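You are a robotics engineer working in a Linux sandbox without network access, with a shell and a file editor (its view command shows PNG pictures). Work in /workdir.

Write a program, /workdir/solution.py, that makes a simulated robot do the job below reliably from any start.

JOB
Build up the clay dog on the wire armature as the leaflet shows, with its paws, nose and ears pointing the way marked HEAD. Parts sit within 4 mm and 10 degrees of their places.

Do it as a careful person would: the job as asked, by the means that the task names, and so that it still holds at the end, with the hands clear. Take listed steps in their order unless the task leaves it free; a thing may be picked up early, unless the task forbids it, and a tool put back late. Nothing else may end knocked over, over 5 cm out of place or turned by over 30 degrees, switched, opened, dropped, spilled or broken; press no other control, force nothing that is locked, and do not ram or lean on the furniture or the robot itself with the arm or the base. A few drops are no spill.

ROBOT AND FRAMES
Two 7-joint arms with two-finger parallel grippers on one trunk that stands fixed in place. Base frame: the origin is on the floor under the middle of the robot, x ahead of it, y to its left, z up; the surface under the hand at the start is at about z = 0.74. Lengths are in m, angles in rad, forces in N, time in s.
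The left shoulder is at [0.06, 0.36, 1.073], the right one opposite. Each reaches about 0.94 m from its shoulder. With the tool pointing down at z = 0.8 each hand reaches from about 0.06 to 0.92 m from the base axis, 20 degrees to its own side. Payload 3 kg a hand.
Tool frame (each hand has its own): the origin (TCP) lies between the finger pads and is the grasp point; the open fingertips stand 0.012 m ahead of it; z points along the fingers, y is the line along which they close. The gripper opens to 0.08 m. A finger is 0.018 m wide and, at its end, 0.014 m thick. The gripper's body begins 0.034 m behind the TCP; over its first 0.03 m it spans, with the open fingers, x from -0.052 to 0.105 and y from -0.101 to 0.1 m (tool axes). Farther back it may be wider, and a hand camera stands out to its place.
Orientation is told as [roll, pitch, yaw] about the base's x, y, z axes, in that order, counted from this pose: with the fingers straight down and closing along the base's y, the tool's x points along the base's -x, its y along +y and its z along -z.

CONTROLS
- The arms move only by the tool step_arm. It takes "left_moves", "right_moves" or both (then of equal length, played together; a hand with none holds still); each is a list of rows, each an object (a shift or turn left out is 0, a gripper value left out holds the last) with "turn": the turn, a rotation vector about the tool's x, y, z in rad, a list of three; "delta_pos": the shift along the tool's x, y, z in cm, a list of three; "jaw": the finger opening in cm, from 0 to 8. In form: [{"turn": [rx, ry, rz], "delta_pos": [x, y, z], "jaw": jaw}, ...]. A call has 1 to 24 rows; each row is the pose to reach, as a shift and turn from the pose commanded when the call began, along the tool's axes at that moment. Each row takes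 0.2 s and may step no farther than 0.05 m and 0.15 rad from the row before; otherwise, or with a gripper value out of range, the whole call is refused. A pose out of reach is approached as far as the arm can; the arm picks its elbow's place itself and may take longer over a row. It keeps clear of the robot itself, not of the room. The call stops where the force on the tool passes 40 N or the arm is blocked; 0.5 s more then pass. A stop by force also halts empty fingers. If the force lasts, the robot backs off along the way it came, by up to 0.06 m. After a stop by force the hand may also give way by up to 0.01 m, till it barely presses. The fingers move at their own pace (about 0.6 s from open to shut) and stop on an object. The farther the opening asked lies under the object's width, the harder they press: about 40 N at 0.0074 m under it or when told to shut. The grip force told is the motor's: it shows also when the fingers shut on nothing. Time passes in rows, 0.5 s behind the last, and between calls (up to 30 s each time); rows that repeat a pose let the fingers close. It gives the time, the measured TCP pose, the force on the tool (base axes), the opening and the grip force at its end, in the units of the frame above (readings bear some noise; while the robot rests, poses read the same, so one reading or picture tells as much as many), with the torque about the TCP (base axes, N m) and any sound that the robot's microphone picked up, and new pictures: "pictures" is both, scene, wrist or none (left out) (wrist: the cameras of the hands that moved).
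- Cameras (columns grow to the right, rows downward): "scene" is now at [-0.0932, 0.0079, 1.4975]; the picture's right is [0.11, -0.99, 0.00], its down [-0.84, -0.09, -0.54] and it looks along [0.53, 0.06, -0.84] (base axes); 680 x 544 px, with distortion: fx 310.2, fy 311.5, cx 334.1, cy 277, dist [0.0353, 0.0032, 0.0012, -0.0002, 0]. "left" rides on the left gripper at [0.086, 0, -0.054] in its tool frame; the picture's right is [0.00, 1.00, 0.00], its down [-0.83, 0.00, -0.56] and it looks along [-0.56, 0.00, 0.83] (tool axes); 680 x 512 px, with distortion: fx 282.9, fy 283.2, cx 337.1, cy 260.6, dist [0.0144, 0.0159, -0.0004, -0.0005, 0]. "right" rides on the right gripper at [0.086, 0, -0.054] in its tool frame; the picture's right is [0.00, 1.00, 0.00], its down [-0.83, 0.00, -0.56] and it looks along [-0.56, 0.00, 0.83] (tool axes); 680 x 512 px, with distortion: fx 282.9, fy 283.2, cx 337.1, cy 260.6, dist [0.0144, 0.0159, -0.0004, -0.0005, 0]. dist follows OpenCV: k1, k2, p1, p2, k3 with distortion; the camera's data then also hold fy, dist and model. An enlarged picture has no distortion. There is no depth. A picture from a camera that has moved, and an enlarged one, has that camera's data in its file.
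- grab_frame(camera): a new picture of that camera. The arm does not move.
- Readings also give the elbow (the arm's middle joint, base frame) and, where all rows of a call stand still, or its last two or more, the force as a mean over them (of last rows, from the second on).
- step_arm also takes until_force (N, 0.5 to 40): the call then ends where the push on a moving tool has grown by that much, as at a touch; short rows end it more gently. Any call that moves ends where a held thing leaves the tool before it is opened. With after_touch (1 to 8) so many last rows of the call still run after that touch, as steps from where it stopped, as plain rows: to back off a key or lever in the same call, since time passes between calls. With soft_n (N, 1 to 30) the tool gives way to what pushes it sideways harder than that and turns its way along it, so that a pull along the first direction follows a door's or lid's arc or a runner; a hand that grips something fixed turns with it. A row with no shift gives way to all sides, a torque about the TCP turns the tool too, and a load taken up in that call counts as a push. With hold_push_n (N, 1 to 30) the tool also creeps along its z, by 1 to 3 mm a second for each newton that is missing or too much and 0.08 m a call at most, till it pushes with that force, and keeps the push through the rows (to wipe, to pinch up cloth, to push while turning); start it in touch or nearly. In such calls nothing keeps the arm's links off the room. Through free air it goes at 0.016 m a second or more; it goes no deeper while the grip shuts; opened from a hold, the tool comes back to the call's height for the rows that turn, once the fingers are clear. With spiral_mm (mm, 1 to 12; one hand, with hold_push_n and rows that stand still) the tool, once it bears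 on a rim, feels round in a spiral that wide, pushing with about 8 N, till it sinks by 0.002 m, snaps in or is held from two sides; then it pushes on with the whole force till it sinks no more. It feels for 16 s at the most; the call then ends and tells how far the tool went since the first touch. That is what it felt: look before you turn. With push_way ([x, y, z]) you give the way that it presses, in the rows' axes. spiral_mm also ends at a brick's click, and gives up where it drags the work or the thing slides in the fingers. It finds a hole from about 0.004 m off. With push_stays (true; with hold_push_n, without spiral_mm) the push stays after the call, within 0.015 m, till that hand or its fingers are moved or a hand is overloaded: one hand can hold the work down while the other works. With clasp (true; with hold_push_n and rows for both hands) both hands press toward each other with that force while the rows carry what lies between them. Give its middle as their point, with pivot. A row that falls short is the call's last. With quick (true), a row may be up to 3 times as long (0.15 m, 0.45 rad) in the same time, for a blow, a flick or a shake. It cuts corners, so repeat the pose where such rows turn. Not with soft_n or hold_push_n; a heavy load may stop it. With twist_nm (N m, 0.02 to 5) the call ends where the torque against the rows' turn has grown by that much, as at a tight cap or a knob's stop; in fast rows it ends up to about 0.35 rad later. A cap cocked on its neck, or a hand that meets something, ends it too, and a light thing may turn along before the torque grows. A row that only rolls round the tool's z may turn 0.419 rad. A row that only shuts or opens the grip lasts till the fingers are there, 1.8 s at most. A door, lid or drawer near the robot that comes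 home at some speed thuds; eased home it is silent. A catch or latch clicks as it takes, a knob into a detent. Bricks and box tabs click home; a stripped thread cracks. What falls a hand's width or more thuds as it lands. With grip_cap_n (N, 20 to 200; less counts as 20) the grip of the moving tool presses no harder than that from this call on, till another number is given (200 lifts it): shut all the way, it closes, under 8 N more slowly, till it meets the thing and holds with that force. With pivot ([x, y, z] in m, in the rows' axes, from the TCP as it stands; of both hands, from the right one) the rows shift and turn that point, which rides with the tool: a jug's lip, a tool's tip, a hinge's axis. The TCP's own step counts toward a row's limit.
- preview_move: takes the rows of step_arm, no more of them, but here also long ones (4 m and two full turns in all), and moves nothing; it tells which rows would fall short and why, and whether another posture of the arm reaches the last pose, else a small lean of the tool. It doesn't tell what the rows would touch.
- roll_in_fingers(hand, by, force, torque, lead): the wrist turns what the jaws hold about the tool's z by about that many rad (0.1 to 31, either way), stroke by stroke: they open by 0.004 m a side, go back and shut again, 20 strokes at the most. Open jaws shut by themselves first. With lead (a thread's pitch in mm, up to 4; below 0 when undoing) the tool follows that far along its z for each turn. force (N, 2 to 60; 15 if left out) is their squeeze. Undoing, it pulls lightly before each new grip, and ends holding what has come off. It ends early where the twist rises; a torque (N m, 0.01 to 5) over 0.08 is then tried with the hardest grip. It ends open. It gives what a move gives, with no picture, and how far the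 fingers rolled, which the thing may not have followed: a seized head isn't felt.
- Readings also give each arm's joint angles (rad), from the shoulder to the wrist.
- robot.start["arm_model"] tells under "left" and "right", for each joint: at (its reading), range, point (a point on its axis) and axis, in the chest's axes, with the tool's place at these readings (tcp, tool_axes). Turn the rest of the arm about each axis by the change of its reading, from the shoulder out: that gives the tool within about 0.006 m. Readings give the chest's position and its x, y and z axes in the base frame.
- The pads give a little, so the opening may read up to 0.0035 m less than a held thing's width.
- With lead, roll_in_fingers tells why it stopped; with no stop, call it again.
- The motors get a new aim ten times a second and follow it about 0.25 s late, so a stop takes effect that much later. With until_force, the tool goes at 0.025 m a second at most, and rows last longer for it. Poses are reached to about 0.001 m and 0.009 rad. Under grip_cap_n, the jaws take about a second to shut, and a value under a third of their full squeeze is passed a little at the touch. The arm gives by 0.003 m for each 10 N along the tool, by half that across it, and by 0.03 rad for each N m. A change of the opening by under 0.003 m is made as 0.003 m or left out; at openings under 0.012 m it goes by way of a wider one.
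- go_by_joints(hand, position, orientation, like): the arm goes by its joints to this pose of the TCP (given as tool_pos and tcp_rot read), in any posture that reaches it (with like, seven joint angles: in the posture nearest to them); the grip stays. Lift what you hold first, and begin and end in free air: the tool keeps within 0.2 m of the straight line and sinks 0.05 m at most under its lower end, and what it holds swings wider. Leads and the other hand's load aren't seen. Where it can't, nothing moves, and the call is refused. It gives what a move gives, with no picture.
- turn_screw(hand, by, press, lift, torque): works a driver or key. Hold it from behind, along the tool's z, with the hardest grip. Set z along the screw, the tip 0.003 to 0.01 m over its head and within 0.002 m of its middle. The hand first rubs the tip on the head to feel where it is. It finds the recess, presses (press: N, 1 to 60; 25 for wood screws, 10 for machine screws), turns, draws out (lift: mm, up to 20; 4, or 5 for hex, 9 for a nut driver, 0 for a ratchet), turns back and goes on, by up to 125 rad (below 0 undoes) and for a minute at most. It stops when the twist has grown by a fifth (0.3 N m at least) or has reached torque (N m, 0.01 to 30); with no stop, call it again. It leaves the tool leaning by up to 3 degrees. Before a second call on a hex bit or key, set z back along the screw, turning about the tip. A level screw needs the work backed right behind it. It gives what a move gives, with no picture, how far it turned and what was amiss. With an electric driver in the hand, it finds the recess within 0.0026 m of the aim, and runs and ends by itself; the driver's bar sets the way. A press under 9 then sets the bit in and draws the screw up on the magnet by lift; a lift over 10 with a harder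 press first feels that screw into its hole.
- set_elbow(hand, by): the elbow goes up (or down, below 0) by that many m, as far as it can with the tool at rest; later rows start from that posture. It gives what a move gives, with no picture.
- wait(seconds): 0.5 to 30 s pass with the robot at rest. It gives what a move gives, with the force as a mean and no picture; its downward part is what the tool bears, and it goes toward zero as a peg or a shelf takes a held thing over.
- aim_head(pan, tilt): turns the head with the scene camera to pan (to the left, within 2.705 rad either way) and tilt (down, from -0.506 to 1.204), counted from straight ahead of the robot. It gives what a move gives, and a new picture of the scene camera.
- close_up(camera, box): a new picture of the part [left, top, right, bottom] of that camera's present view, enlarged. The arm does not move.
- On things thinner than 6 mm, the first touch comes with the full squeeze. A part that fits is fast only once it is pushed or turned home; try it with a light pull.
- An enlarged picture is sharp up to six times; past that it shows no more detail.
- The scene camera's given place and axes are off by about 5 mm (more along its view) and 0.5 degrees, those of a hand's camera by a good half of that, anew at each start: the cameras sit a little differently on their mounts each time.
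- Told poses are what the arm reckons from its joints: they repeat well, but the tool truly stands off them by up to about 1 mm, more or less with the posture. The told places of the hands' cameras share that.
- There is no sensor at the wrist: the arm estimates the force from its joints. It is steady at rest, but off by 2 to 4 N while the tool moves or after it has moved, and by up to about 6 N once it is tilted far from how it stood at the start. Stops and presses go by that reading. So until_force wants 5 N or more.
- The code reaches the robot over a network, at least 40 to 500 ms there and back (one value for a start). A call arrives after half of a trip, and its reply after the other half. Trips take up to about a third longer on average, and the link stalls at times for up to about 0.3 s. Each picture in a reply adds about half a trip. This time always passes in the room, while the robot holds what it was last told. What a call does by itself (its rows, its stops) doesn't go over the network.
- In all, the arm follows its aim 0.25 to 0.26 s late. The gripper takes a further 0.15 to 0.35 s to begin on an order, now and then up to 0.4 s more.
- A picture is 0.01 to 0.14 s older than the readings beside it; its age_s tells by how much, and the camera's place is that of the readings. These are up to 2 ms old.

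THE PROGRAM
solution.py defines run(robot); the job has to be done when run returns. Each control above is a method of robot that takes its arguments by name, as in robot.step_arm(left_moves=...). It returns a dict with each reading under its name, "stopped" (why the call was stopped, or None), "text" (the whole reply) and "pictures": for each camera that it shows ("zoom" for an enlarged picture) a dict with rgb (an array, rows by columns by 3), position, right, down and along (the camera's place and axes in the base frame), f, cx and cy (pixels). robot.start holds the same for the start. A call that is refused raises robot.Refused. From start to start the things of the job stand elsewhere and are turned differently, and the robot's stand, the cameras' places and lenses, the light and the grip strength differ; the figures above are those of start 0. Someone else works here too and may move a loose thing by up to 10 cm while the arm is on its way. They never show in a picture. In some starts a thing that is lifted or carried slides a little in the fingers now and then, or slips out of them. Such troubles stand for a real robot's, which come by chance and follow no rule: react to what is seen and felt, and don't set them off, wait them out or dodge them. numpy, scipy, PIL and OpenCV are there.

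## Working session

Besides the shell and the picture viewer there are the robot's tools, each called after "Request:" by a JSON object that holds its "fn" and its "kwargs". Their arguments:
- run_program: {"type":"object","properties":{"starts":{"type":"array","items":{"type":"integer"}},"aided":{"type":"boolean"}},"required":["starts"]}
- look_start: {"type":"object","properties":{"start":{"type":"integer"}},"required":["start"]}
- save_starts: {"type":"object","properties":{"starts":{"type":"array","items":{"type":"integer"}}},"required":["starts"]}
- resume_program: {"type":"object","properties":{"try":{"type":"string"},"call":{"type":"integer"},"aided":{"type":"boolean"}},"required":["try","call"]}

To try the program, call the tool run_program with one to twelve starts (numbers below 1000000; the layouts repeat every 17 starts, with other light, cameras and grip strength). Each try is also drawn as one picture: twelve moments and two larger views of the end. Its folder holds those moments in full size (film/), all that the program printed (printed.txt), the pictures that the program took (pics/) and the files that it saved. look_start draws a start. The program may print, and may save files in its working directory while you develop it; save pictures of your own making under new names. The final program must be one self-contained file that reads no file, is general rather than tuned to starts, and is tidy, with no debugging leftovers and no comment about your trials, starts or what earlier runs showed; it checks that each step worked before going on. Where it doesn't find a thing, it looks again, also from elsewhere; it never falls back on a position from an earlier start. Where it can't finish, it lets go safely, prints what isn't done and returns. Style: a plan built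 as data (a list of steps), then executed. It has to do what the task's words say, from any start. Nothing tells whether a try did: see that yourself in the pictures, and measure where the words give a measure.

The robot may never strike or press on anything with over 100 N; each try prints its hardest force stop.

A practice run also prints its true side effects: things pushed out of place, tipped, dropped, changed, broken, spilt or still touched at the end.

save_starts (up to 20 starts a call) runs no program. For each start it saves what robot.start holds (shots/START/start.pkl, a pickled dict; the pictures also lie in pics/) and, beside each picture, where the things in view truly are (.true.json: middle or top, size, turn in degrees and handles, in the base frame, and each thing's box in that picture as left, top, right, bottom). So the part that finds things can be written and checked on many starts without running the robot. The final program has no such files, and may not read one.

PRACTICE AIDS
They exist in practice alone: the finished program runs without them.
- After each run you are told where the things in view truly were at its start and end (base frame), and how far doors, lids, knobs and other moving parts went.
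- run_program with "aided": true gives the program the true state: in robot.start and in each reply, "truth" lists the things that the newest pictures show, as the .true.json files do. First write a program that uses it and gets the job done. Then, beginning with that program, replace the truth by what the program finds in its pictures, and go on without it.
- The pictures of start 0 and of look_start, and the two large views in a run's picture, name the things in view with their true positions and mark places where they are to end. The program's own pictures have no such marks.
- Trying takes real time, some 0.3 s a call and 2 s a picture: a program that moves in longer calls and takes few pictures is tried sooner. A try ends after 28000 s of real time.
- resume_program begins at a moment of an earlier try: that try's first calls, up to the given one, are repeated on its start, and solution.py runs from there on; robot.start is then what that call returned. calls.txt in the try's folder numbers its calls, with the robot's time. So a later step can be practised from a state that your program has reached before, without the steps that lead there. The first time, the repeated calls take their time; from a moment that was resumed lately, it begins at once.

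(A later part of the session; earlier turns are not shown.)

```bash
cd /workdir && cat src/c_shape.py src/d_picture.py src/e_armature.py
```

```text
# ------------------------------------------------------------------------------------------ shapes

# The parts, each a stack of convex slices along an axis, with pegs (x, y, bottom, top, radius in mm,
# and sides). A row holds a slice's level and how far it reaches in 24 directions, in 0.1 mm.
MODELS = {}


def loft(levels, reach, axis="z"):
    """The corners of each slice, and the normals of the faces below, between and above the slices."""
    count = reach.shape[1]
    ways = circle(count)
    lines = np.linalg.inv(np.stack([ways, np.roll(ways, -1, 0)], 1))
    flat = (lines @ np.stack([reach, np.roll(reach, -1, 1)], -1)[..., None])[..., 0]
    corners = np.dstack([flat, np.tile(levels[:, None], count)])
    slopes = -np.diff(reach, axis=0) / np.diff(levels)[:, None]
    walls = unit(np.dstack([np.tile(ways, (len(slopes), 1, 1)), slopes]))
    normals = np.concatenate([np.tile(-UP, (1, count, 1)), walls, np.tile(UP, (1, count, 1))])
    order = [2, 0, 1] if axis == "x" else [0, 1, 2]
    return corners[..., order], normals[..., order]


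class Shape:
    """The mesh of a part, with points on its skin and its centre of mass."""

    def __init__(self, name):
        axis, pegs, table = MODELS[name]
        rows = np.array(table.split(), float).reshape(-1, 25) / 1e4
        lofts = [loft(rows[:, 0], rows[:, 1:], axis)]
        for x, y, bottom, top, radius, sides in pegs:
            reach = np.tile(radius + circle(sides) @ [x, y], (2, 1))
            lofts.append(loft(np.array([bottom, top]) / 1e3, reach / 1e3))
        self.name, self.bands = name, []
        edges, faces, quads, quad_normals, first = [], [], [], [], 0
        for corners, normals in lofts:
            index = first + np.arange(corners.size // 3).reshape(corners.shape[:2])
            first += index.size
            self.bands += [index[level:level + 2].ravel() for level in range(len(index) - 1)]
            edges += [np.dstack([index[:-1], index[1:]]), np.dstack([np.roll(index, 1, 1), index])]
            faces += [np.dstack([normals[1:-1], np.roll(normals[1:-1], -1, 1)]),
                      np.dstack([normals[:-1], normals[1:]])]
            rings = np.pad(corners, ((1, 1), (0, 0), (0, 0)), "edge")
            rings[[0, -1]] = rings[[0, -1]].mean(1, keepdims=True)
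            before = np.roll(rings, 1, 1)
            quads.append(np.stack([before[:-1], rings[:-1], rings[1:], before[1:]], 2).reshape(-1, 4, 3))
            quad_normals.append(normals.reshape(-1, 3))
        self.vertices = np.vstack([corners.reshape(-1, 3) for corners, _ in lofts])
        self.edges = np.vstack([pairs.reshape(-1, 2) for pairs in edges])
        self.faces = np.vstack([pairs.reshape(-1, 2, 3) for pairs in faces])
        quads = np.vstack(quads)
        u, v = grid(np.linspace(0, 1, 40), np.linspace(0, 1, 16)).reshape(-1, 2).T
        skin = (np.c_[(1 - u) * (1 - v), u * (1 - v), u * v, (1 - u) * v] @ quads).reshape(-1, 3)
        kept = thinned(skin, 0.0015)
        self.skin, self.normals = skin[kept], np.vstack(quad_normals)[kept // len(u)]
        triangles = np.vstack([quads[:, :3], quads[:, [0, 2, 3]]])
        volumes = np.linalg.det(triangles) / 6
        self.volume, self.centre = volumes.sum(), volumes @ triangles.sum(1) / 4 / volumes.sum()
        self.radius = np.linalg.norm(self.vertices - self.centre, axis=1).max()
        self.hull = self.vertices[ConvexHull(self.vertices).vertices] - self.centre
        ways = grid(*[np.arange(-15, 16, dtype=np.float32)] * 3)
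        self.tips = self.hull[np.stack([(sheet @ self.hull.T).argmax(-1) for sheet in ways])]

    def farthest(self, ways):
        """The points that lie farthest out in these directions, counted from the centre."""
        index = (15 * ways + 15.5).astype(np.int8)
        return self.tips[index[..., 0], index[..., 1], index[..., 2]]

    @cached_property
    def rests(self):
        """The rotations in which the part rests firmly on a table, the most upright first."""
        ups = np.vstack([-ConvexHull(self.hull).equations[:, :3], sphere(1500)])
        heights = -(ups @ self.hull.T).min(1)
        lowest = [up for up, height in zip(ups, heights) if height <= heights[ups @ up > 0.975].min()]
        lowest = np.array(lowest)[thinned(np.array(lowest) + 0.1, 0.2)]
        return righting(lowest[np.argsort(-lowest[:, 2])])

    def outline(self, picture, frame, spacing=0.0012):
        """Points along the outline in a picture: their places, their pixels and the outward normals."""
        sight = apply(inverse(frame), picture.eye) - self.vertices[self.edges[:, 0]]
        sides = (self.faces @ sight[..., None])[..., 0]
        rim = np.flatnonzero(sides.prod(1) < 0)
        corners, depth = picture.project(apply(frame, self.vertices))
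        scale = picture.focal / depth.mean()
        runs = corners[self.edges[rim, 1]] - corners[self.edges[rim, 0]]
        lengths = np.r_[0, np.cumsum(np.linalg.norm(runs, axis=1))] / scale
        spots = np.arange(spacing / 2, lengths[-1], spacing)
        which, share = np.divmod(np.interp(spots, lengths, np.arange(len(lengths))), 1)
        edge, runs = rim[which.astype(int)], unit(runs[which.astype(int)])
        start, end = self.vertices[self.edges[edge].T]
        points = apply(frame, start + share[:, None] * (end - start))
        pixels, normals = picture.project(points)[0], runs[:, ::-1] * [1, -1]
        outward = unit((np.abs(sides[edge, ::-1, None]) * self.faces[edge]).sum(1)) @ frame[:3, :3].T
        normals *= np.sign(((picture.project(points + 1e-4 * outward)[0] - pixels) * normals).sum(1))[:, None]
        zoom = 1 / (0.00025 * scale)
        origin = corners.min(0) - 6 / zoom
        canvas = np.zeros(((corners.max(0) - origin) * zoom + 7).astype(int)[::-1], np.uint8)
        self.draw(canvas, (corners - origin) * zoom)
        column, row = np.round((pixels - origin) * zoom + 2 * normals).astype(int).T
        outer = canvas[row, column] == 0
        return points[outer], pixels[outer], normals[outer]

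    def draw(self, canvas, corners):
        corners = np.round(np.clip(corners, -1e4, 1e4) * 16).astype(np.int32)
        for band in self.bands:
            cv2.fillConvexPoly(canvas, cv2.convexHull(corners[band]), 1, shift=4)


class Part:
    """A clay part and where it is."""

    def __init__(self, shape, frame, match=1.0):
        self.shape, self.frame, self.match = shape, frame, match
        self.centre, self.skin = apply(frame, shape.centre), apply(frame, shape.skin)


# ---------------------------------------------------------------------------------------- pictures

class Camera:
    """A hand camera: its lens, the error of its mount and the colour in which it shows the table."""

    def __init__(self, shot):
        self.focal, self.centre = shot["f"], np.array([shot["cx"], shot["cy"]])
        self.size = np.array(shot["rgb"].shape[1::-1])
        self.mount = np.zeros(6)
        self.table_colour = self.redness = None

    def box(self, target, radius, fingers):
        """The part of the view around a ball that is given in the tool frame."""
        local = (target - CAMERA_AT) @ CAMERA_AXES
        middle = self.centre + self.focal * local[:2] / local[2]
        room = np.array([self.size[0], self.size[1] if fingers else self.centre[1] + 0.24 * self.focal])
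        half = np.clip(radius * self.focal * np.linalg.norm(local) / local[2] ** 2, 43, room[1] / 2)
        span = np.minimum(2 * half * self.size / self.size[1], room)
        corner = np.clip(middle - span / 2, 0, room - span)
        return [int(value) for value in (*corner, *(corner + span))]

    def learn_colour(self, pictures):
        pixels = np.vstack([cv2.blur(picture.rgb, (5, 5))[::8, ::8].reshape(-1, 3) for picture in pictures])
        green = pixels[:, 1] / (pixels[:, 0] + 1.0 * pixels[:, 2] + 5)
        self.table_colour = np.median(pixels[green > np.percentile(green, 75)], 0)
        self.redness = float(self.table_colour[0] / self.table_colour[2])


class Picture:
    """An enlarged picture. "screen" is the pose and opening of a hand that may hide things in it."""

    def __init__(self, shot, camera, screen=None):
        self.rgb, self.camera, self.screen = shot["rgb"], camera, screen
        axes = np.stack([shot["right"], shot["down"], shot["along"]], 1)
        self.told = pose(turn(turn_vector(axes)), shot["position"])
        self.focal, self.centre = shot["f"], np.array([shot["cx"], shot["cy"]]) - 0.5
        self.size = np.array(self.rgb.shape[1::-1])
        self.holder, self.blind = np.eye(4), np.zeros(self.rgb.shape[:2], bool)
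        self.place()

    def place(self, shift=np.zeros(3)):
        mount = self.camera.mount
        self.frame = pose(position=shift) @ self.told @ pose(turn(mount[:3]), mount[3:])
        self.eye = self.frame[:3, 3]

    @cached_property
    def clay(self):
        """Above zero on clay, brass and wood, below it on all else."""
        red, _, blue = cv2.split(self.rgb.astype(np.float32))
        return cv2.GaussianBlur(red - 1.8 * self.camera.redness * blue, (0, 0), 0.8)

    @cached_property
    def ground(self):
        """1 on the table, 2 on a mat, else 0."""
        red, green, blue = cv2.split(cv2.blur(self.rgb, (5, 5)) / np.float32(self.camera.table_colour))
        grey = (red + blue) / (2 * green + 0.01)
        mat = (grey < 1.3) & (blue > 0.93 * red) & (green < 1.7)
        return np.where(grey < 1.12, 1, 2 * mat).astype(np.uint8) * (green > 0.25)

    @cached_property
    def gap(self):
        """The distance in pixels to the rim of what may be clay, below zero within it."""
        mask = ((self.clay > 2) | self.blind).astype(np.uint8)
        return cv2.distanceTransform(1 - mask, cv2.DIST_L2, 3) - cv2.distanceTransform(mask, cv2.DIST_L2, 3)

    def cover(self, points):
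        """Marks as blind what a convex thing with these points may hide."""
        pixels, depth = self.project(points)
        if (depth > 0.03).sum() > 2:
            outline = cv2.convexHull(pixels[depth > 0.03].astype(np.int32))
            self.blind |= cv2.fillConvexPoly(np.zeros(self.blind.shape, np.uint8), outline, 1) > 0

    def project(self, points):
        local = (points - self.eye) @ self.frame[:3, :3]
        depth = np.maximum(local[..., 2], 0.01)
        return self.centre + self.focal * local[..., :2] / depth[..., None], depth

    def shows(self, pixels, border=4):
        return ((pixels > border) & (pixels < self.size - 1 - border)).all(-1)

    def sample(self, image, pixels):
        pixels = pixels.astype(np.float32)
        return cv2.remap(image, pixels[..., 0], pixels[..., 1], cv2.INTER_LINEAR, None, cv2.BORDER_REPLICATE)

    def nearest(self, image, pixels):
        index = np.clip(pixels + 0.5, 0, self.size - 1).astype(np.int32)
        return image[index[..., 1], index[..., 0]]

    def sight_planes(self, pixels, normals):
        """Normals, in the camera's axes, of the planes of sight through lines in the picture."""
        return unit(np.c_[normals, -(normals * (pixels - self.centre)).sum(1) / self.focal])


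# ---------------------------------------------------------------------------------------- armature

def peaks(scores):
    """For each row the place of its top, to a fraction of a column, and its height (0: at an end)."""
    rows, top = np.arange(len(scores)), np.clip(scores.argmax(1), 1, scores.shape[1] - 2)
    before, height, after = scores[rows, top - 1], scores[rows, top], scores[rows, top + 1]
    shift = np.clip(0.5 * (before - after) / np.minimum(before - 2 * height + after, -1e-6), -1, 1)
    return top + shift, height * (height >= np.maximum(before, after))


def share_of_views(pictures, points, test):
    """For each point the share of the pictures showing it in which test(picture) holds there."""
    passed, shown = np.zeros((2,) + points.shape[:-1])
    for picture in pictures:
        pixels = picture.project(points)[0]
        visible = picture.shows(pixels)
        shown += visible
        passed += visible & picture.nearest(test(picture), pixels)
    return passed / np.maximum(shown, 2)


def find_board(pictures):
    """The rough pose of the board, or None."""
    cells = grid(*map(np.arange, *AREA, [0.004] * 2), [BOARD_TOP])[:, :, 0]
    wood = share_of_views(pictures, cells, lambda picture: picture.clay > 2)
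    best, board = 0.45, None
    for angle in np.radians(np.arange(0, 180, 3)):
        beyond = (np.abs(grid(*[np.arange(-42, 43) * 0.004] * 2) @ turn_z(angle)[:2, :2]) - BOARD[0, :2]).max(2)
        inside, around = beyond < 0, (beyond > 0) & (beyond < 0.015)
        score = cv2.filter2D(wood, -1, inside / inside.sum() - 0.5 * around / around.sum())
        if score.max() > best:
            best, board = score.max(), pose(turn_z(angle), cells[np.unravel_index(score.argmax(), score.shape)])
    return board


def armature_lines(picture, frame, reach, with_wires):
    """Points on the board's far edges and on the wires, with the planes of sight where they are seen."""
    offsets = np.arange(-reach - 0.003, reach + 0.0031, 0.0002)
    eye, found = apply(inverse(frame), picture.eye), [np.zeros((0, 6))]
    lines = [(end, start, False) for start, end in zip(BOARD, np.roll(BOARD, -1, 0))
             if np.cross(end - start, eye - start)[2] > 0]
    lines += [(foot, foot + WIRE_TOP * UP, True) for foot in WIRES if with_wires]
    for start, end, is_wire in lines:
        points = np.linspace(start, end, 36)[1:-1]
        pixels, depth = picture.project(apply(frame, points))
        normals = unit(np.gradient(pixels, axis=0))[:, ::-1] * [1, -1]
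        steps = normals * (picture.focal / depth)[:, None]
        spots = pixels[:, None] + offsets[:, None] * steps[:, None]
        usable = picture.shows(spots).all(1)
        if not usable.any():
            continue
        if is_wire:
            light = ndimage.gaussian_filter1d(picture.sample(picture.rgb, spots).max(2) + 0.0, 2.5)
            beside = np.minimum(light[:, :-30], light[:, 30:])
            scores = ndimage.uniform_filter1d((beside - light[:, 15:-15]) / (beside + 10), 11)
            for other, width in [(foot, 0.006) for foot in WIRES if (foot != start).any()] + [(POST, 0.018)]:
                usable &= np.abs((points - eye) @ unit(np.cross(other - eye, UP))) > width
        else:
            scores = -ndimage.gaussian_filter1d(picture.sample(picture.rgb, spots)[..., 0] / 6, 3, order=1)[:, 15:-15]
        column, strength = peaks(scores)
        seen = pixels + (0.0002 * column - reach)[:, None] * steps
        found.append(np.hstack([points, picture.sight_planes(seen, normals)])[usable & (strength > 0.3)])
    return np.hsplit(np.vstack(found), 2)


def fit_armature(pictures, frame, reaches=(0.012, 0.007, 0.004, 0.002, 0.002)):
    """Fits the armature's pose and the cameras' mounts. Gives the pose and the count of points that agree."""
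    cameras = list(dict.fromkeys(picture.camera for picture in pictures))
    state = np.concatenate([np.zeros(3)] + [camera.mount for camera in cameras] + [np.zeros(3)] * len(pictures))
    spread = np.r_[[1] * 3, np.tile(np.repeat([0.005, 0.003], 3), len(cameras)), [0.0005] * 3 * len(pictures)]
    mounts, shifts = state[3:3 + 6 * len(cameras)].reshape(-1, 6), state[3 + 6 * len(cameras):].reshape(-1, 3)
    for reach in reaches:
        lines = [armature_lines(picture, frame, reach, reach < 0.005) for picture in pictures]
        for softness in (reach / 2, reach / 5, reach / 8):
            hessian, gradient, agreeing = np.diag(spread ** -2.0), state / spread ** 2, 0
            for index, (picture, (points, planes)) in enumerate(zip(pictures, lines)):
                points, normals = apply(frame, points), planes @ picture.frame[:3, :3].T
                local = apply(inverse(picture.frame), points)
                errors, rates = (local * planes).sum(1), np.zeros((len(points), len(state)))
                mount, shift = 3 + 6 * cameras.index(picture.camera), 3 + mounts.size + 3 * index
                rates[:, :3] = np.c_[normals[:, :2], np.cross(points - frame[:3, 3], normals)[:, 2]]
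                rates[:, mount:mount + 6] = -np.c_[np.cross(local, planes), planes]
                rates[:, shift:shift + 3] = -normals
                weighted = rates.T / (1 + (errors / softness) ** 2) / 0.0004 ** 2
                hessian, gradient = hessian + weighted @ rates, gradient + weighted @ errors
                agreeing += (np.abs(errors) < 0.0005).sum()
            state -= np.linalg.solve(hessian, gradient)
            frame = pose(turn_z(state[2]) @ frame[:3, :3], frame[:3, 3] + [*state[:2], 0])
            state[:3] = 0
            for picture, shift in zip(pictures, shifts):
                picture.camera.mount = mounts[cameras.index(picture.camera)].copy()
                picture.place(shift)
    return frame, agreeing


def find_armature(pictures):
    """The armature's pose, or None. The hind wires stand farther from the middle than the front ones."""
    board = find_board(pictures)
    if board is None:
        return None
    board = fit_armature(pictures, board, (0.012, 0.007))[0]
    ways = [board, board @ pose(turn_z(np.pi))]
    wires = [sum((armature_lines(picture, way, 0.003, True)[0][:, 2] > 0).sum() for picture in pictures)
             for way in ways]
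    return fit_armature(pictures, ways[int(np.argmax(wires))], (0.004, 0.002, 0.002))[0]
```

```bash
cd /workdir && cat src/e_fit.py src/f_scene.py; cat dev/build.py dev/rec.py dev/off.py dev/p1.py dev/p2.py dev/v6.py solution.py
```

```text
# ------------------------------------------------------------------------------------ finding parts

def outline_errors(shape, picture, frame, reach, on_clay):
    """The outline points for which an edge is found, the planes of sight through those edges, and
    the counts of points in sight and of points where there is plainly no clay."""
    points, pixels, normals = shape.outline(picture, frame)
    visible = picture.shows(pixels, 6)
    if picture.screen:
        visible &= ~hidden(points, picture.eye, *picture.screen)
    visible &= ~picture.nearest(picture.blind, pixels)
    if not visible.any():
        return np.zeros((0, 3)), np.zeros((0, 3)), 0, 0
    points, pixels, normals = points[visible], pixels[visible], normals[visible]
    scale = picture.focal / picture.project(points)[1].mean()
    steps = np.arange(-int(reach * scale) - 6, int(reach * scale) + 7)
    spots, along = pixels[:, None] + steps[:, None] * normals[:, None], normals[:, None, ::-1] * [1.2, -1.2]
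    red, _, blue = np.moveaxis(sum(picture.sample(picture.rgb, spots + side * along) / 3 for side in (-1, 0, 1)), 2, 0)
    drops, clay = -ndimage.gaussian_filter1d(red - 1.2 * picture.camera.redness * blue, 1.4, order=1)[:, 4:-4], picture.sample(picture.clay, spots)
    drops *= (clay[:, :-8] > 2) & (clay[:, 8:] < 0.3 * clay[:, :-8])
    column, strength = peaks(drops * np.exp(-(steps[4:-4] / steps[-1]) ** 2))
    edges = pixels + (column + steps[4])[:, None] * normals
    planes = picture.sight_planes(edges, normals) @ picture.frame[:3, :3].T
    empty = picture.nearest(picture.clay, pixels - 0.0012 * scale * normals) < 0
    return points[strength > 1.5], planes[strength > 1.5], len(points), empty.sum()


def fit_part(shape, pictures, frame, reaches=(0.005, 0.003, 0.002, 0.001, 0.001), spread=(0.3, 0.01), on_clay=False):
    """Fits a part's outline to the pictures. The frame is given in the pictures' holder."""
    spread = np.r_[np.repeat(spread, 3), [0.0007] * 3, [0.0004] * 3 * len(pictures)]
    state, placed = np.zeros(len(spread)), [picture.frame for picture in pictures]
    centred = frame @ pose(position=shape.centre)
    for reach in reaches:
        hessian, gradient, agreeing, count = np.diag(spread ** -2.0), state / spread ** 2, 0, 0
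        for index, picture in enumerate(pictures):
            own = slice(9 + 3 * index, 12 + 3 * index)
            middle = pose(position=-state[6:9] - state[own]) @ picture.holder @ centred @ pose(turn(state[:3]), state[3:6])
            points, planes, seen, empty = outline_errors(shape, picture, middle @ pose(position=-shape.centre), reach, on_clay)
            errors, local = ((points - picture.eye) * planes).sum(1), planes @ middle[:3, :3]
            rates = np.zeros((len(errors), len(state)))
            rates[:, :9] = np.c_[np.cross(apply(inverse(middle), points), local), local, -planes]
            rates[:, own] = -planes
            weighted = rates.T / (1 + (3 * errors / reach) ** 2) / 0.0005 ** 2
            hessian, gradient = hessian + weighted @ rates, gradient + weighted @ errors
            agreeing, count = agreeing + np.exp(-(errors / 0.0006) ** 2).sum() - empty, count + seen
        state -= np.linalg.solve(hessian, gradient)
    return Part(shape, centred @ pose(turn(state[:3]), state[3:6]) @ pose(position=-shape.centre), agreeing / max(count, 20))


def rough_fits(shape, pictures, seed, ground):
    """Tries a part in all orientations at a spot. Gives the best few poses, each with its misfit."""
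    rotations = (turn_z(np.arange(14) * np.pi / 7)[:, None] @ righting(sphere(56))).reshape(-1, 3, 3)
    centres = np.tile(seed, (len(rotations), 1))
    centres[:, 2] = ground.at(seed) - (shape.farthest(-rotations[:, 2]) * rotations[:, 2]).sum(1)
    ways = np.vstack([circle(12) @ righting(unit(picture.eye - seed))[:2] for picture in pictures])
    for softness, keep in [(0.01, 784), (0.006, 150), (0.004, 60), (0.002, 40), (0.0015, 25), (0.001, 25)]:
        arms = shape.farthest(ways @ rotations) @ np.swapaxes(rotations, 1, 2)
        errors = []
        for picture, points in zip(pictures, np.split(centres[:, None] + arms, len(pictures), 1)):
            pixels, depth = picture.project(points)
            errors.append(picture.nearest(picture.gap, pixels) * depth / picture.focal)
        errors = np.hstack(errors)
        misfit = (np.minimum(np.abs(errors), 2 * softness) + np.clip(errors, 0, 4 * softness)).mean(1)
        kept = np.argsort(misfit)[:keep]
        rates = np.dstack([np.cross(arms[kept], ways), np.tile(ways, (len(kept), 1, 1))])
        weighted = np.swapaxes(rates, 1, 2) / (1 + (errors[kept, None] / softness) ** 2)
        damping = np.diag([3e-4] * 3 + [1] * 3)
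        change = -np.linalg.solve(weighted @ rates + damping, weighted @ errors[kept, :, None])[..., 0]
        rotations, centres = turn(change[:, :3]) @ rotations[kept], centres[kept] + change[:, 3:]
    fits = []
    for rotation, centre, value in zip(rotations, centres, misfit[kept]):
        if all(np.sum(rotation * frame[:3, :3]) < 2.8 for _, _, frame in fits):
            fits.append((value, shape, pose(rotation, centre - rotation @ shape.centre)))
    return fits[:5]


def best_views(pictures, points, count=7):
    """The pictures that show the points best, from directions far apart."""
    middle, chosen = points.mean(0), []
    options = [(picture, unit(picture.eye - middle)) for picture in pictures
               if picture.shows(picture.project(points)[0]).mean() > 0.97
               and picture.nearest(picture.blind, picture.project(points)[0]).mean() < 0.3]
    while options and len(chosen) < count:
        merits = [picture.focal / picture.project(middle)[1]
                  * min([np.linalg.norm(way - other) for _, other in chosen] + [0.7]) for picture, way in options]
        chosen.append(options.pop(int(np.argmax(merits))))
    return [picture for picture, _ in chosen]


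def recognise(lump, pictures, shapes, ground):
    """The part that best explains a lump of cubes, or a piece of it; None if no part does."""
    volume, views, best = len(lump) * 0.003 ** 3, best_views(pictures, lump), None
    shapes = [shape for shape in shapes if shape.volume < 1.1 * volume]
    if len(views) < 2 or not shapes:
        return None
    pieces = [lump[np.linalg.norm(lump - spot, axis=1) < 0.03].mean(0) for spot in lump[thinned(lump, 0.03)]]
    for seeds in ([lump.mean(0)], np.array(pieces)[thinned(np.array(pieces) * [1, 1, 0], 0.015)]):
        fits = [fit for seed in seeds for shape in shapes for fit in rough_fits(shape, views, seed, ground)]
        for misfit, shape, frame in sorted(fits, key=lambda fit: fit[0])[:6]:
            part = fit_part(shape, views, frame)
            if best is None or part.match > best.match:
                best = part
        if best.match > 0.55:
            break
    return best if best.match > 0.4 else None


def lumps(cubes):
    """Groups of cubes that touch, the largest last."""
    if not len(cubes):
        return []
    index = tuple(np.round((cubes - cubes.min(0)) / 0.003).astype(int).T)
    filled = np.zeros(np.max(index, 1) + 1, bool)
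    filled[index] = True
    labels = ndimage.label(filled)[0][index]
    return sorted((cubes[labels == label] for label in np.unique(labels)), key=len)


def apart_from(part, cubes):
    """The cubes that are neither in a part nor close beside, over or under it."""
    return cubes[cKDTree(part.skin[:, :2]).query(cubes[:, :2], distance_upper_bound=0.005)[0] > 0.005]


# ------------------------------------------------------------------------------------------- scene

class Relief:
    """A map of heights in cells of 1 mm."""

    def __init__(self, heights):
        self.heights, self.wider = heights, {}

    def cells(self, points):
        index = (1000 * (points[..., :2] - AREA[0]) + 0.5).astype(np.int32)
        return index[..., 0].clip(0, len(self.heights) - 1), index[..., 1].clip(0, self.heights.shape[1] - 1)

    def at(self, points):
        return self.heights[self.cells(points)]

    def plus(self, *clouds):
        heights = self.heights.copy()
        for points in clouds:
            np.maximum.at(heights, self.cells(points), points[:, 2].astype(np.float32))
        return Relief(heights)

    def fill(self, corners, height):
        cv2.fillConvexPoly(self.heights, cv2.convexHull(np.stack(self.cells(corners)[::-1], 1)), height)

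    def widened(self, margin):
        if margin not in self.wider:
            steps = np.arange(-int(1000 * margin), int(1000 * margin) + 1)
            disc = np.linalg.norm(grid(steps, steps), axis=2) <= 1000 * margin
            self.wider[margin] = Relief(cv2.dilate(self.heights, disc.astype(np.uint8)))
        return self.wider[margin]

    def touches(self, centres, radii):
        """For each set of balls, whether one of them reaches down into the relief."""
        spots = centres[:, :, None] + radii[:, None, None] * sphere(300)[140:]
        return (self.widened(0.006).at(spots) > spots[..., 2]).any((1, 2))


def armature_blocks(margin=0.0):
    """Points on the bottom and top of each wire and of each piece of the post."""
    blocks = [(foot, 0.0013, 0.0013, 0, WIRE_TOP) for foot in WIRES] + [(POST, *block) for block in POST_BLOCKS]
    return [foot + grid(np.linspace(-1, 1, 20) * (x + margin), np.linspace(-1, 1, 20) * (y + margin),
                        [bottom - margin, top + margin]).reshape(-1, 3) for foot, x, y, bottom, top in blocks]


def prism(corners, top):
    return np.array([[*corner, height] for corner in corners for height in np.linspace(TABLE, top, 9)])


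class Scene:
    """What is known of the table: the fixed things, the loose parts and the parts already built in."""

    def __init__(self, pictures, armature, shapes):
        self.armature, self.shapes = armature, shapes
        self.loose, self.built, self.strays, self.screens = [], [], np.zeros((0, 3)), []
        self.ground = Relief(np.full(np.round(1000 * (AREA[1] - AREA[0])).astype(int), TABLE, np.float32))
        cells = grid(*map(np.arange, *AREA, [0.003] * 2), [TABLE + 0.006])[:, :, 0]

        def patches(test, share):
            labels, count = ndimage.label(ndimage.binary_opening(share_of_views(pictures, cells, test) > share,
                                                                 np.ones((5, 5))))
            return [cells[labels == label][:, :2].astype(np.float32) for label in range(1, count + 1)]
        self.edge = cv2.convexHull(max(patches(lambda picture: picture.ground > 0, 0.7), key=len))
        for patch in patches(lambda picture: picture.ground == 2, 0.5):
            middle, size, angle = cv2.minAreaRect(patch)
            if min(size) > 0.06 and self.room(middle) > 0:
                corners = cv2.boxPoints((middle, (size[0] + 0.005, size[1] + 0.005), angle))
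                self.ground.fill(corners, MAT_TOP)
                self.screens += [prism(side, MAT_TOP) for side in zip(corners, np.roll(corners, 1, 0))]
        self.ground.fill(apply(armature, BOARD), BOARD_TOP)
        for patch in patches(lambda picture: picture.ground == 0, 0.8):
            patch = patch[[self.room(spot) > -0.005 or self.room(spot - [0.2, 0]) > 0 for spot in patch]]
            spots = np.c_[patch, np.full(len(patch), TABLE)]
            if len(patch) > 150 and share_of_views(pictures, spots, lambda picture: picture.clay > 2).mean() < 0.5:
                self.ground.fill(patch, TALLEST)
                self.screens.append(prism(cv2.convexHull(patch)[:, 0], TALLEST))

    def room(self, spot):
        """How far a spot lies within the table's edge."""
        return cv2.pointPolygonTest(self.edge, (float(spot[0]), float(spot[1])), True)

    def relief(self, without=None):
        """The heights of everything, with one loose part left out."""
        skins = [part.skin for part in self.loose + self.built if part is not without]
        return self.ground.plus(self.strays, apply(self.armature, np.vstack(armature_blocks())), *skins)

    def mark_blind(self, picture):
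        for points in self.screens + [apply(self.armature, block) for block in armature_blocks(0.002)]:
            picture.cover(points)
        picture.blind &= picture.ground != 1

    def carve(self, pictures, low, high):
        """The small cubes off the board, between two corners, that look like clay in all the pictures."""
        cells = grid(*map(np.arange, low, high, [0.003] * 2), [0]).reshape(-1, 3)
        cells[:, 2] = self.ground.widened(0.003).at(cells)
        cells = cells[cells[:, 2] < BOARD_TOP - 0.001].astype(np.float32)
        found = []
        for height in np.arange(TABLE + 0.003, TABLE + 0.095, 0.003):
            cubes = cells[cells[:, 2] < height - 0.002] * [1, 1, 0] + height * UP
            free, clay = np.zeros((2, len(cubes)), int)
            for picture in pictures:
                pixels, depth = picture.project(cubes)
                shown = picture.shows(pixels)
                free += shown & (picture.nearest(picture.gap, pixels) * depth > 0.001 * picture.focal)
                clay += shown & (picture.nearest(picture.clay, pixels) > 2)
                cubes, free, clay = cubes[free < 2], free[free < 2], clay[free < 2]
            found.append(cubes[clay >= 3 + 5 * free])
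        return np.vstack(found)

    def survey(self, pictures, low, high):
        """Finds anew the loose parts between two corners, and the pins and whatever else is there."""
        def within(points, margin=0.0):
            return ((points[..., :2] > low + margin) & (points[..., :2] < high - margin)).all(-1)
        for picture in pictures:
            self.mark_blind(picture)
        cubes = self.carve(pictures, low - 0.03, high + 0.03)
        self.loose = [part for part in self.loose if not within(part.centre)]
        for part in self.loose:
            cubes = apart_from(part, cubes)
        self.strays, pending = self.strays[~within(self.strays)], lumps(cubes)
        while pending:
            lump = pending.pop()
            if not within(lump).any():
                continue
            part = recognise(lump, pictures, self.shapes.values(), self.ground)
            if part is None or len(apart_from(part, lump)) > 0.95 * len(lump):
                self.strays = np.vstack([self.strays, lump[within(lump)] + 0.001 * UP])
            else:
                self.loose.append(part)
                pending += lumps(apart_from(part, lump))
import glob,pickle,numpy as np
F=pickle.load(open('/workdir/dev/mod/final.pkl','rb'))
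def table():
    out=['MODELS = {']
    for n in ['front_paw','hind_paw','upper_foreleg','thigh','rump','breast','ribcage','back_strip','tail','neck','head','ear']:
        m=F[n]['m']; pegs=[tuple(round(v*1e3,1)+0.0 for v in map(float,p[:5]))+(4 if p[5]==4 else 8,) for p in m['pegs']]
        out.append(f'    "{n.replace("_"," ")}": ("{m["axis"]}", {pegs}, """')
        for t,h in zip(m['t'],m['h']): out.append('        %4d'%round(t*1e4)+''.join(' %3d'%round(v*1e4) for v in h))
        out[-1]+='"""),'
    return '\n'.join(out+['}'])
s=''.join(open(f).read() for f in sorted(glob.glob('/workdir/src/*.py'))).replace('MODELS = {}',table())
open('/workdir/dev/dog.py','w').write(s); print(len(s.split('\n')),'lines; longest',max(map(len,s.split('\n'))))
"""dev only: record and replay robot calls"""
import pickle,cv2,numpy as np
def pack(r):
    r=dict(r); r['pictures']={k:dict(p,rgb=cv2.imencode('.png',p['rgb'])[1]) for k,p in (r.get('pictures') or {}).items()}; return r
def unpack(r):
    r=dict(r); r['pictures']={k:dict(p,rgb=cv2.imdecode(p['rgb'],1)) for k,p in r['pictures'].items()}; return r
class Rec:
    def __init__(s,rb,name='rec.pkl'):
        s.rb=rb; s.start=rb.start; s.Refused=rb.Refused; s.f=open(name,'wb'); s.truth=rb.start.get('truth'); s.n=0; s.put(('start',{},pack(rb.start)))
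    def put(s,x): pickle.dump(x,s.f); s.f.flush()
    def __getattr__(s,name):
        def call(**kw):
            s.n+=1
            try: r=getattr(s.rb,name)(**kw)
            except s.rb.Refused as e: s.put((name,kw,str(e))); raise
            s.put((name,kw,pack(r))); return r
        return call
def read(name):
    L=[]
    with open(name,'rb') as f:
        while True:
            try: L.append(pickle.load(f))
            except Exception: return L
class End(BaseException): pass
class Replay:
    class Refused(Exception): pass
    def __init__(s,name,stop=None): s.L=read(name); s.start=unpack(s.L[0][2]); s.n=0; s.stop=stop
    def __getattr__(s,name):
        def call(**kw):
            s.n+=1
            if s.n>=len(s.L) or s.n==s.stop: raise End(f'end at {s.n}')
            nm,k,r=s.L[s.n]
            if nm!=name: raise End(f'call {s.n}: {name} instead of {nm}')
            if isinstance(r,str): raise s.Refused(r)
            return unpack(r)
        return call
import sys,time,glob,pickle; sys.path.insert(0,'/workdir/dev')
from dog import *
from rec import *
import dog
np.set_printoptions(precision=2,suppress=True,linewidth=200)
FIN=pickle.load(open('/workdir/dev/mod/final.pkl','rb'))
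import lib
def true_pose(t): return lib.truth_frame(t)@pose(position=FIN[t['name'][5:].replace(' ','_')]['origin'])
def six(M): return np.r_[np.degrees(turn_vector(M[:3,:3])),M[:3,3]*1e3].round(1).tolist()
def survey_pics(n):
    L=read(glob.glob(f'/workdir/runs/013_start{n}')[0]+'/rec.pkl'); st=unpack(L[0][2]); cams={h:Camera(st['pictures'][h]) for h in SIDE}
    P=[Picture(unpack(r)['pictures']['zoom'],cams[k['camera']]) for nm,k,r in L if nm=='close_up']
    for c in cams.values(): c.learn_colour([p for p in P if p.camera is c])
    return st,cams,P
STARTS=[102,105,107,110,112,113,116]
from off import *
def desc(m,start):
    out=''
    for pl in (start,m.goal):
        R=pl.frame[:3,:3]@m.grip[:3,:3]; c,o,d=pl.judge(m.grip[:3,:3],m.grip[None,:3,3],np.array([m.width]))[:,0]
        out+=' | tilt%+3.0f roll%+3.0f az%4.0f c%.1f drop%.0f'%(np.degrees(np.arctan2(R[2,0],-R[2,2])),np.degrees(np.arcsin(R[2,1])),np.degrees(np.arctan2(-R[0,1],R[1,1]))*-1,c,d*1e3)
    return '%.1f %s w%.0f close%.0f at%s'%(m.cost,m.hand[0],m.width*1e3,np.degrees(np.arctan2(m.grip[1,1],m.grip[0,1]))%180,(m.grip[:3,3]*1e3).round().astype(int))+out
if __name__=='__main__':
  for n in sys.argv[1:]:
    S,st=pickle.load(open(f'/tmp/scene{n}.pkl','rb')); arms={h:Arm(st,h) for h in SIDE}; print(n)
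    for step in PLAN:
      for seat in step.seats:
        F=S.armature@pose(position=np.array(seat)/1e3); c=[p for p in S.loose if p.shape.name==step.part]; p=c[0]; t=time.process_time()
        rel=S.relief(p); a=Place(p.shape,p.frame,rel); b=Place(p.shape,F,rel,.06 if len(step.seats)>1 and not step.on else 0)
        m=find_move(arms,a,b); print(' %-13s %3.0f %4.1fs'%(step.part,np.degrees(np.arccos(p.frame[2,2])),time.process_time()-t),desc(m,a) if m else None,flush=True)
        S.loose.remove(p); S.built.append(Part(p.shape,F))
from p1 import *
n,name,k=sys.argv[1],sys.argv[2].replace('_',' '),int(sys.argv[3])
S,st=pickle.load(open(f'/tmp/scene{n}.pkl','rb')); arms={h:Arm(st,h) for h in SIDE}
for step in PLAN:
  for i,seat in enumerate(step.seats):
    F=S.armature@pose(position=np.array(seat)/1e3); p=[p for p in S.loose if p.shape.name==step.part][0]
    if step.part==name and i==k:
        rel=S.relief(p); a=Place(p.shape,p.frame,rel); b=Place(p.shape,F,rel,.06 if len(step.seats)>1 and not step.on else 0); print('at',p.centre,p.frame[2,:3],np.degrees(heading(p.frame)))
        leans=a.awkwardness(TOOL_AXES)+b.awkwardness(TOOL_AXES); c=np.zeros(6); mins=[]
        for j in np.flatnonzero(leans<5):
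            P,W,C=contacts(p.shape,j)
            if not len(P): continue
            ja,jb=a.judge(TOOL_AXES[j],P,W)[0],b.judge(TOOL_AXES[j],P,W)[0]; c+=[1,len(P),np.isfinite(ja).sum(),np.isfinite(jb).sum(),np.isfinite(ja+jb).sum(),0]
            mins.append([pl.lift(pl.relief.widened(.0015),FINGER_SKIN,TOOL_AXES[j],P,W).min() for pl in (a,b)])
            if np.isfinite(ja+jb).any():
                q=np.argmin(ja+jb+C); g=pose(TOOL_AXES[j],P[q])[None]; c[5]+=1
                if c[5]<8: print(round(leans[j],1),P[q]*1e3,C[q],ja[q],jb[q],[[float(pl.postures(arm,g)[1][0].round(1)) for pl in (a,b)] for arm in arms.values()])
        print('axes, grips, free pick, free seat, both',c,np.min(mins,0)*1e3); sys.exit()
    S.loose.remove(p); S.built.append(Part(p.shape,F))
from off import *
SH={n:Shape(n) for n in MODELS}
def report(S,truth):
    used=set(); line=[]; worst=[0,0]
    for t in truth:
        F=true_pose(t); n=t['name'][5:]; c=apply(F,SH[n].centre); p=min(S.loose,key=lambda p:np.linalg.norm(p.centre-c)); d=np.linalg.norm(p.centre-c)*1e3
        if d>25: line.append(f'MISSING {n} {c}'); continue
        used.add(id(p)); a=np.degrees(np.linalg.norm(turn_vector(F[:3,:3].T@p.frame[:3,:3])))
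        if t['tilt']>1: a=abs(np.degrees(np.arccos(p.frame[2,2]))-t['tilt']); d=0
        if p.shape.name!=n or a>6 or d>2.5 or p.match<.6: line.append(f'{n} as {p.shape.name} {d:.1f}mm {a:.0f}deg m{p.match:.2f} tilt{t["tilt"]}')
        else: worst=np.maximum(worst,[d,a])
    print('  worst ok',worst,line,'extra',[(p.shape.name,p.centre,round(p.match,2)) for p in S.loose if id(p) not in used],'strays',len(S.strays))
if __name__=='__main__':
  T=[]
  for n in [int(a) for a in sys.argv[1:]] or STARTS:
    st,cams,P=survey_pics(n); A=find_armature(P); t=time.process_time()
    S=Scene(P,A,SH); t1=time.process_time(); S.survey(P,AREA[0]+.03,AREA[1]-.03); print(n,len(S.loose),'%.1f %.1f'%(t1-t,time.process_time()-t1))
    report(S,st['truth']); pickle.dump((S,{k:v for k,v in st.items() if k!='pictures'}),open(f'/tmp/scene{n}.pkl','wb'))
    H=S.relief().widened(.0015).heights
    im=cv2.applyColorMap((np.sqrt((H-.739)/.36)*255).astype(np.uint8),cv2.COLORMAP_TURBO)
    cv2.polylines(im,[((S.edge[:,0]-AREA[0])*1000)[:,::-1].astype(np.int32)],True,(255,255,255),2)
    im[S.ground.cells(S.strays)]=255
    T.append(cv2.resize(im[::-1,::-1][:720],None,fx=.75,fy=.75,interpolation=cv2.INTER_AREA))
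  T+=[T[0]*0]*(len(T)%2); cv2.imwrite('/workdir/v/a.png',np.vstack([np.hstack(T[i:i+2]) for i in range(0,len(T),2)]))
import sys; sys.path.insert(0,'/workdir/dev')
from dog import *
from rec import Rec
def run(robot):
    r=Rec(robot); b=Body(r)
    for h in SIDE: b.rise(h)
    P=b.look([np.array([x,y,0.76]) for x in (0.34,0.64) for y in (-.4,-.14,.14,.4)],0.24,4)
    print(len(P),r.n,b.reading['time_s'])
```

```bash
cd /workdir && cat dev/phys.py; ls runs | tail -20; ls /tmp/*.pkl; ls v | tail -30
```

```text
from scan import *
from shape import *
from fitmodel import Model
FIN=pickle.load(open('/workdir/dev/mod/final.pkl','rb'))
MOD={k.replace('_',' '):Model(**v['m']) for k,v in FIN.items()}; MESH={k:m.mesh() for k,m in MOD.items()}
ORG={k.replace('_',' '):v['origin'] for k,v in FIN.items()}
def true_pose(t): n=t['name'][5:]; return truth_frame(t)@T(None,ORG[n])
def fit_pose(mesh,pics,rel,sig=(.2,.2,.2,.005,.005,.005),sched=(.006,.006,.004,.003,.002,.001,.001),shared=0.001,single=0.0002):
    n=9+3*len(pics); x=np.zeros(n); base=[p.C for p in pics]; pr=np.r_[sig,[shared]*3,[single]*(3*len(pics))]**-2.
    for reach in sched:
        R=rel@E(x[:6]); H=np.diag(pr); g=pr*x; rs=[]; tot=0
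        for k,p in enumerate(pics):
            p.C=T(None,x[6:9]+x[9+3*k:12+3*k])@base[k]; M=p.H@R
            e,f,P,uv,nn,z=mesh.outline(p,M); vis=np.ones(len(P),bool) if p.boxes is None else ~hidden(P,p.C[:3,3],p.H,p.boxes,0.0015)
            d,ok=edges(p,uv,nn,z,reach); ok&=vis; tot+=vis.sum()
            N=p.plane(uv+d[:,None]*nn,nn)[ok]@p.C[:3,:3].T; P=P[ok]; r=((P-p.C[:3,3])*N).sum(1); Nl=N@M[:3,:3]
            J=np.zeros((len(r),n)); J[:,:3]=np.cross(app(inv(M),P),Nl); J[:,3:6]=Nl; J[:,6:9]=-N; J[:,9+3*k:12+3*k]=-N
            w=1/(1+(r/(reach/3))**2)/0.0005**2; H+=(J.T*w)@J; g+=J.T@(w*r); rs.append(r)
        x-=np.linalg.solve(H,g)
    r=np.concatenate(rs)
    return rel@E(x[:6]),dict(med=np.median(abs(r)) if len(r) else 9,cover=(abs(r)<.0005).sum()/max(tot,1),x=x)
def six(M): return np.r_[np.degrees(logR(M[:3,:3])),M[:3,3]*1e3].round(1).tolist()
def shot(b,cam,X,half,tag='',holder=None):
    q=b.zoom(cam,X,half,tag); p=Pic(q,b.k[cam]); p.C=p.told@E(b.mounts[cam]); p.H=np.eye(4); p.boxes=None
    if holder: p.H=b.pose(holder); p.boxes=hand_boxes(b.r[holder+'_grip_width'])
    return p
def inhand(b,h,nm,rel):
    o='left' if h=='right' else 'right'; sg=1 if h=='left' else -1; S=np.array([0.43,0,1.16]); V=MESH[nm].V; cen=app(rel,(V.min(0)+V.max(0))/2)
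    q=b.kin[h].solve(down(S,0))[0][0]; P=[]
    for q7 in (-2.9,-0.8,1.3):
        q[6]=q7; b.go(h,b.kin[h].fk(q)[0][0],like=q.tolist())
        if not P: goto(b,o,view(S-[0,0,cen[2]],0.235,D(90*sg),D(-4)))
        b.upd(b.rb.wait(seconds=0.5)); P.append(shot(b,o,app(b.pose(h),cen),np.ptp(V,axis=0).max()*.65,'hand '+nm,h))
    r2,o2=fit_pose(MESH[nm],P,rel); print('  inhand',six(inv(rel)@r2),'%.2f'%o2['cover'])
    return r2
GRIP={'front paw':(0,.050,.04),'hind paw':(-.002,.052,.04),'upper foreleg':(-.001,.048,.05),'thigh':(.003,.049,.06),'breast':(0,.042,.075),'rump':(0,.036,.075),'ribcage':(-.004,.042,.072),
'back strip':(0,.0135,.05),'neck':(.005,.036,.055),'tail':(-.002,.030,.04),'head':(0,.018,.06),'ear':(0,.018,.04)}
SEAT=[('front paw',55,14.5,0,139),('front paw',55,-14.5,0,139),('hind paw',-68,14.5,0,139),('hind paw',-68,-14.5,0,139),('upper foreleg',55,14.5,51.8,139),('upper foreleg',55,-14.5,51.8,139),
('thigh',-68,14.5,53.8,139),('thigh',-68,-14.5,53.8,139),('rump',-68,0,103.5,139),('breast',55,0,99.7,139),('ribcage',2,0,94,124),('back strip',-13.8,0,151.5,159.3),('tail',-79.6,0,151,164.5),('neck',63,0,151.3,171),('head',74,0,195.2,211),('ear',70.7,10.5,224.5,233)]
def run_test(robot,steps):
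    b=Bot(robot); b.kin={k:Kin(robot.start,k) for k in ('left','right')}
    park={'left':down([0.3,0.6,1.12],0),'right':down([0.3,-0.6,1.12],0)}
    for h in park: goto(b,h,park[h])
    calib(b,park); A=b.M if b.M[1,0]>0 else b.M@T(Rz(np.pi)); A[2,3]=.7684
    used=[]
    for i in steps:
        nm,x,y,z,tip=SEAT[i]; seat=A@T(None,np.array([x,y,z])/1e3); gx,gz,op=GRIP[nm]; tip=(tip-z)/1e3
        for attempt in range(3):
            b.grab('scene'); tr=b.truth; tr=tr+[u for u in robot.start['truth'] if u['name']=='clay '+nm and sum(v['name']==u['name'] for v in tr)<sum(v['name']==u['name'] for v in robot.start['truth']) and all(np.linalg.norm(np.array(v['centre'])-u['centre'])>.01 for v in tr) and u['centre'] not in used]; best=(999,)
            for t in tr:
                if t['name']!='clay '+nm or t['tilt']>1 or (abs(app(inv(A),np.array(t['centre'])))[:2]<[.125,.055]).all(): continue
                others=np.vstack([truth_cloud(u) for u in tr if u is not t]); F=true_pose(t)
                for h in b.kin:
                    for fl in ((np.pi/2,-np.pi/2) if i<8 else (0,np.pi)):
                        g=down([gx,0,gz],fl); G=F@g; c=b.kin[h].solve([G,T(None,[0,0,.2])@G,seat@g,T(None,[0,0,.15])@seat@g])[1].max()
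                        cl=clearance(G,op,others); s=c+(100 if cl<0.003 else 0)-min(cl,.02)*100
                        if s<best[0]: best=(s,t,h,G,inv(g))
            if best[0]>90: print(nm,'no pick',best[0]); break
            s,t,h,G,rel=best; used.append(t['centre']); o='left' if h=='right' else 'right'
            goto(b,h,T(None,[0,0,.22])@G); b.move(h,T(None,[0,0,.05])@G,jaw=op); b.move(h,G,step=0.015,hold=1,until_force=10)
            b.jaw(h,0,grip_cap_n=25); b.upd(robot.wait(seconds=0.7))
            r=b.move(h,T(None,[0,0,.02])@G,T(None,[0,0,.25])@G,step=0.025)
            if r[h+'_grip_width']<0.003 or r['stopped']:
                print(nm,'lost'); b.jaw(h,0.08); b.move(h,T(None,[0,0,.25])@G); goto(b,h,park[h]); continue
            print(i,nm,h,'w',r[h+'_grip_width']); rel=inhand(b,h,nm,rel)
            at=lambda dz:T(None,[0,0,dz])@seat@inv(rel)
            sg=1 if h=='left' else -1; X=app(seat,np.array([0,0,(tip+.03)/2+.01]))
            if goto(b,o,view(X,0.27,D(70*sg),D(12))) is None: goto(b,o,view(X,0.27,D(95*sg),D(12)))
            goto(b,h,at(max(tip+.04,1.08-at(0)[2,3]))); b.move(h,at(tip+.004),hold=2); f0=np.array(b.r[h+'_wrist_force']); b.zoom(o,X,.085,'hover')
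            end=max(-.002,tip-(gz+.031)) if 'paw' in nm or nm in('upper foreleg','thigh') else -.002; line=''
            for dz in np.linspace(tip-.004,end,4):
                r=b.move(h,at(dz),step=0.005,until_force=12,hold=2); line+=' %.1f:%s'%((b.pose(h)[2,3]-at(0)[2,3])*1e3,np.round(r[h+'_wrist_force']-f0).astype(int).tolist())
                if r['stopped']: break
            print('  in',line,'grip',r[h+'_grip_width']); b.zoom(o,X,.085,'in')
            r=b.jaw(h,r[h+'_grip_width']+.008); txt=r['text']; r=b.upd(robot.wait(seconds=1)); txt+=r['text']
            b.zoom(o,X,.085,'open')
            b.move(h,T(None,[0,0,.15])@b.pose(h)); goto(b,h,park[h]); b.zoom(o,X,.085,'gone'); goto(b,o,park[o]); b.grab('scene')
            u=min([u for u in b.truth if u['name']==t['name']]+[t],key=lambda u:np.linalg.norm(true_pose(u)[:3,3]-seat[:3,3])); print('  end',six(inv(seat)@true_pose(u))[2:],u['tilt'])
            break
    b.save('exp.pkl')
006_start6
008_start2
008_start6
009_start1
009_start23
009_start40
009_start6
010_start1
010_start23
010_start40
011_start40
012_start10
012_start40
013_start102
013_start105
013_start107
013_start110
013_start112
013_start113
013_start116
/tmp/scene102.pkl
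/tmp/scene105.pkl
/tmp/scene107.pkl
/tmp/scene110.pkl
/tmp/scene112.pkl
/tmp/scene113.pkl
/tmp/scene116.pkl
a.png
b.png
fit_back_strip.png
fit_breast.png
fit_ear.png
fit_front_paw.png
fit_head.png
fit_hind_paw.png
fit_neck.png
fit_ribcage.png
fit_rump.png
fit_tail.png
fit_thigh.png
fit_upper_foreleg.png
g107.png
g113.png
sc0.png
sc1.png
```

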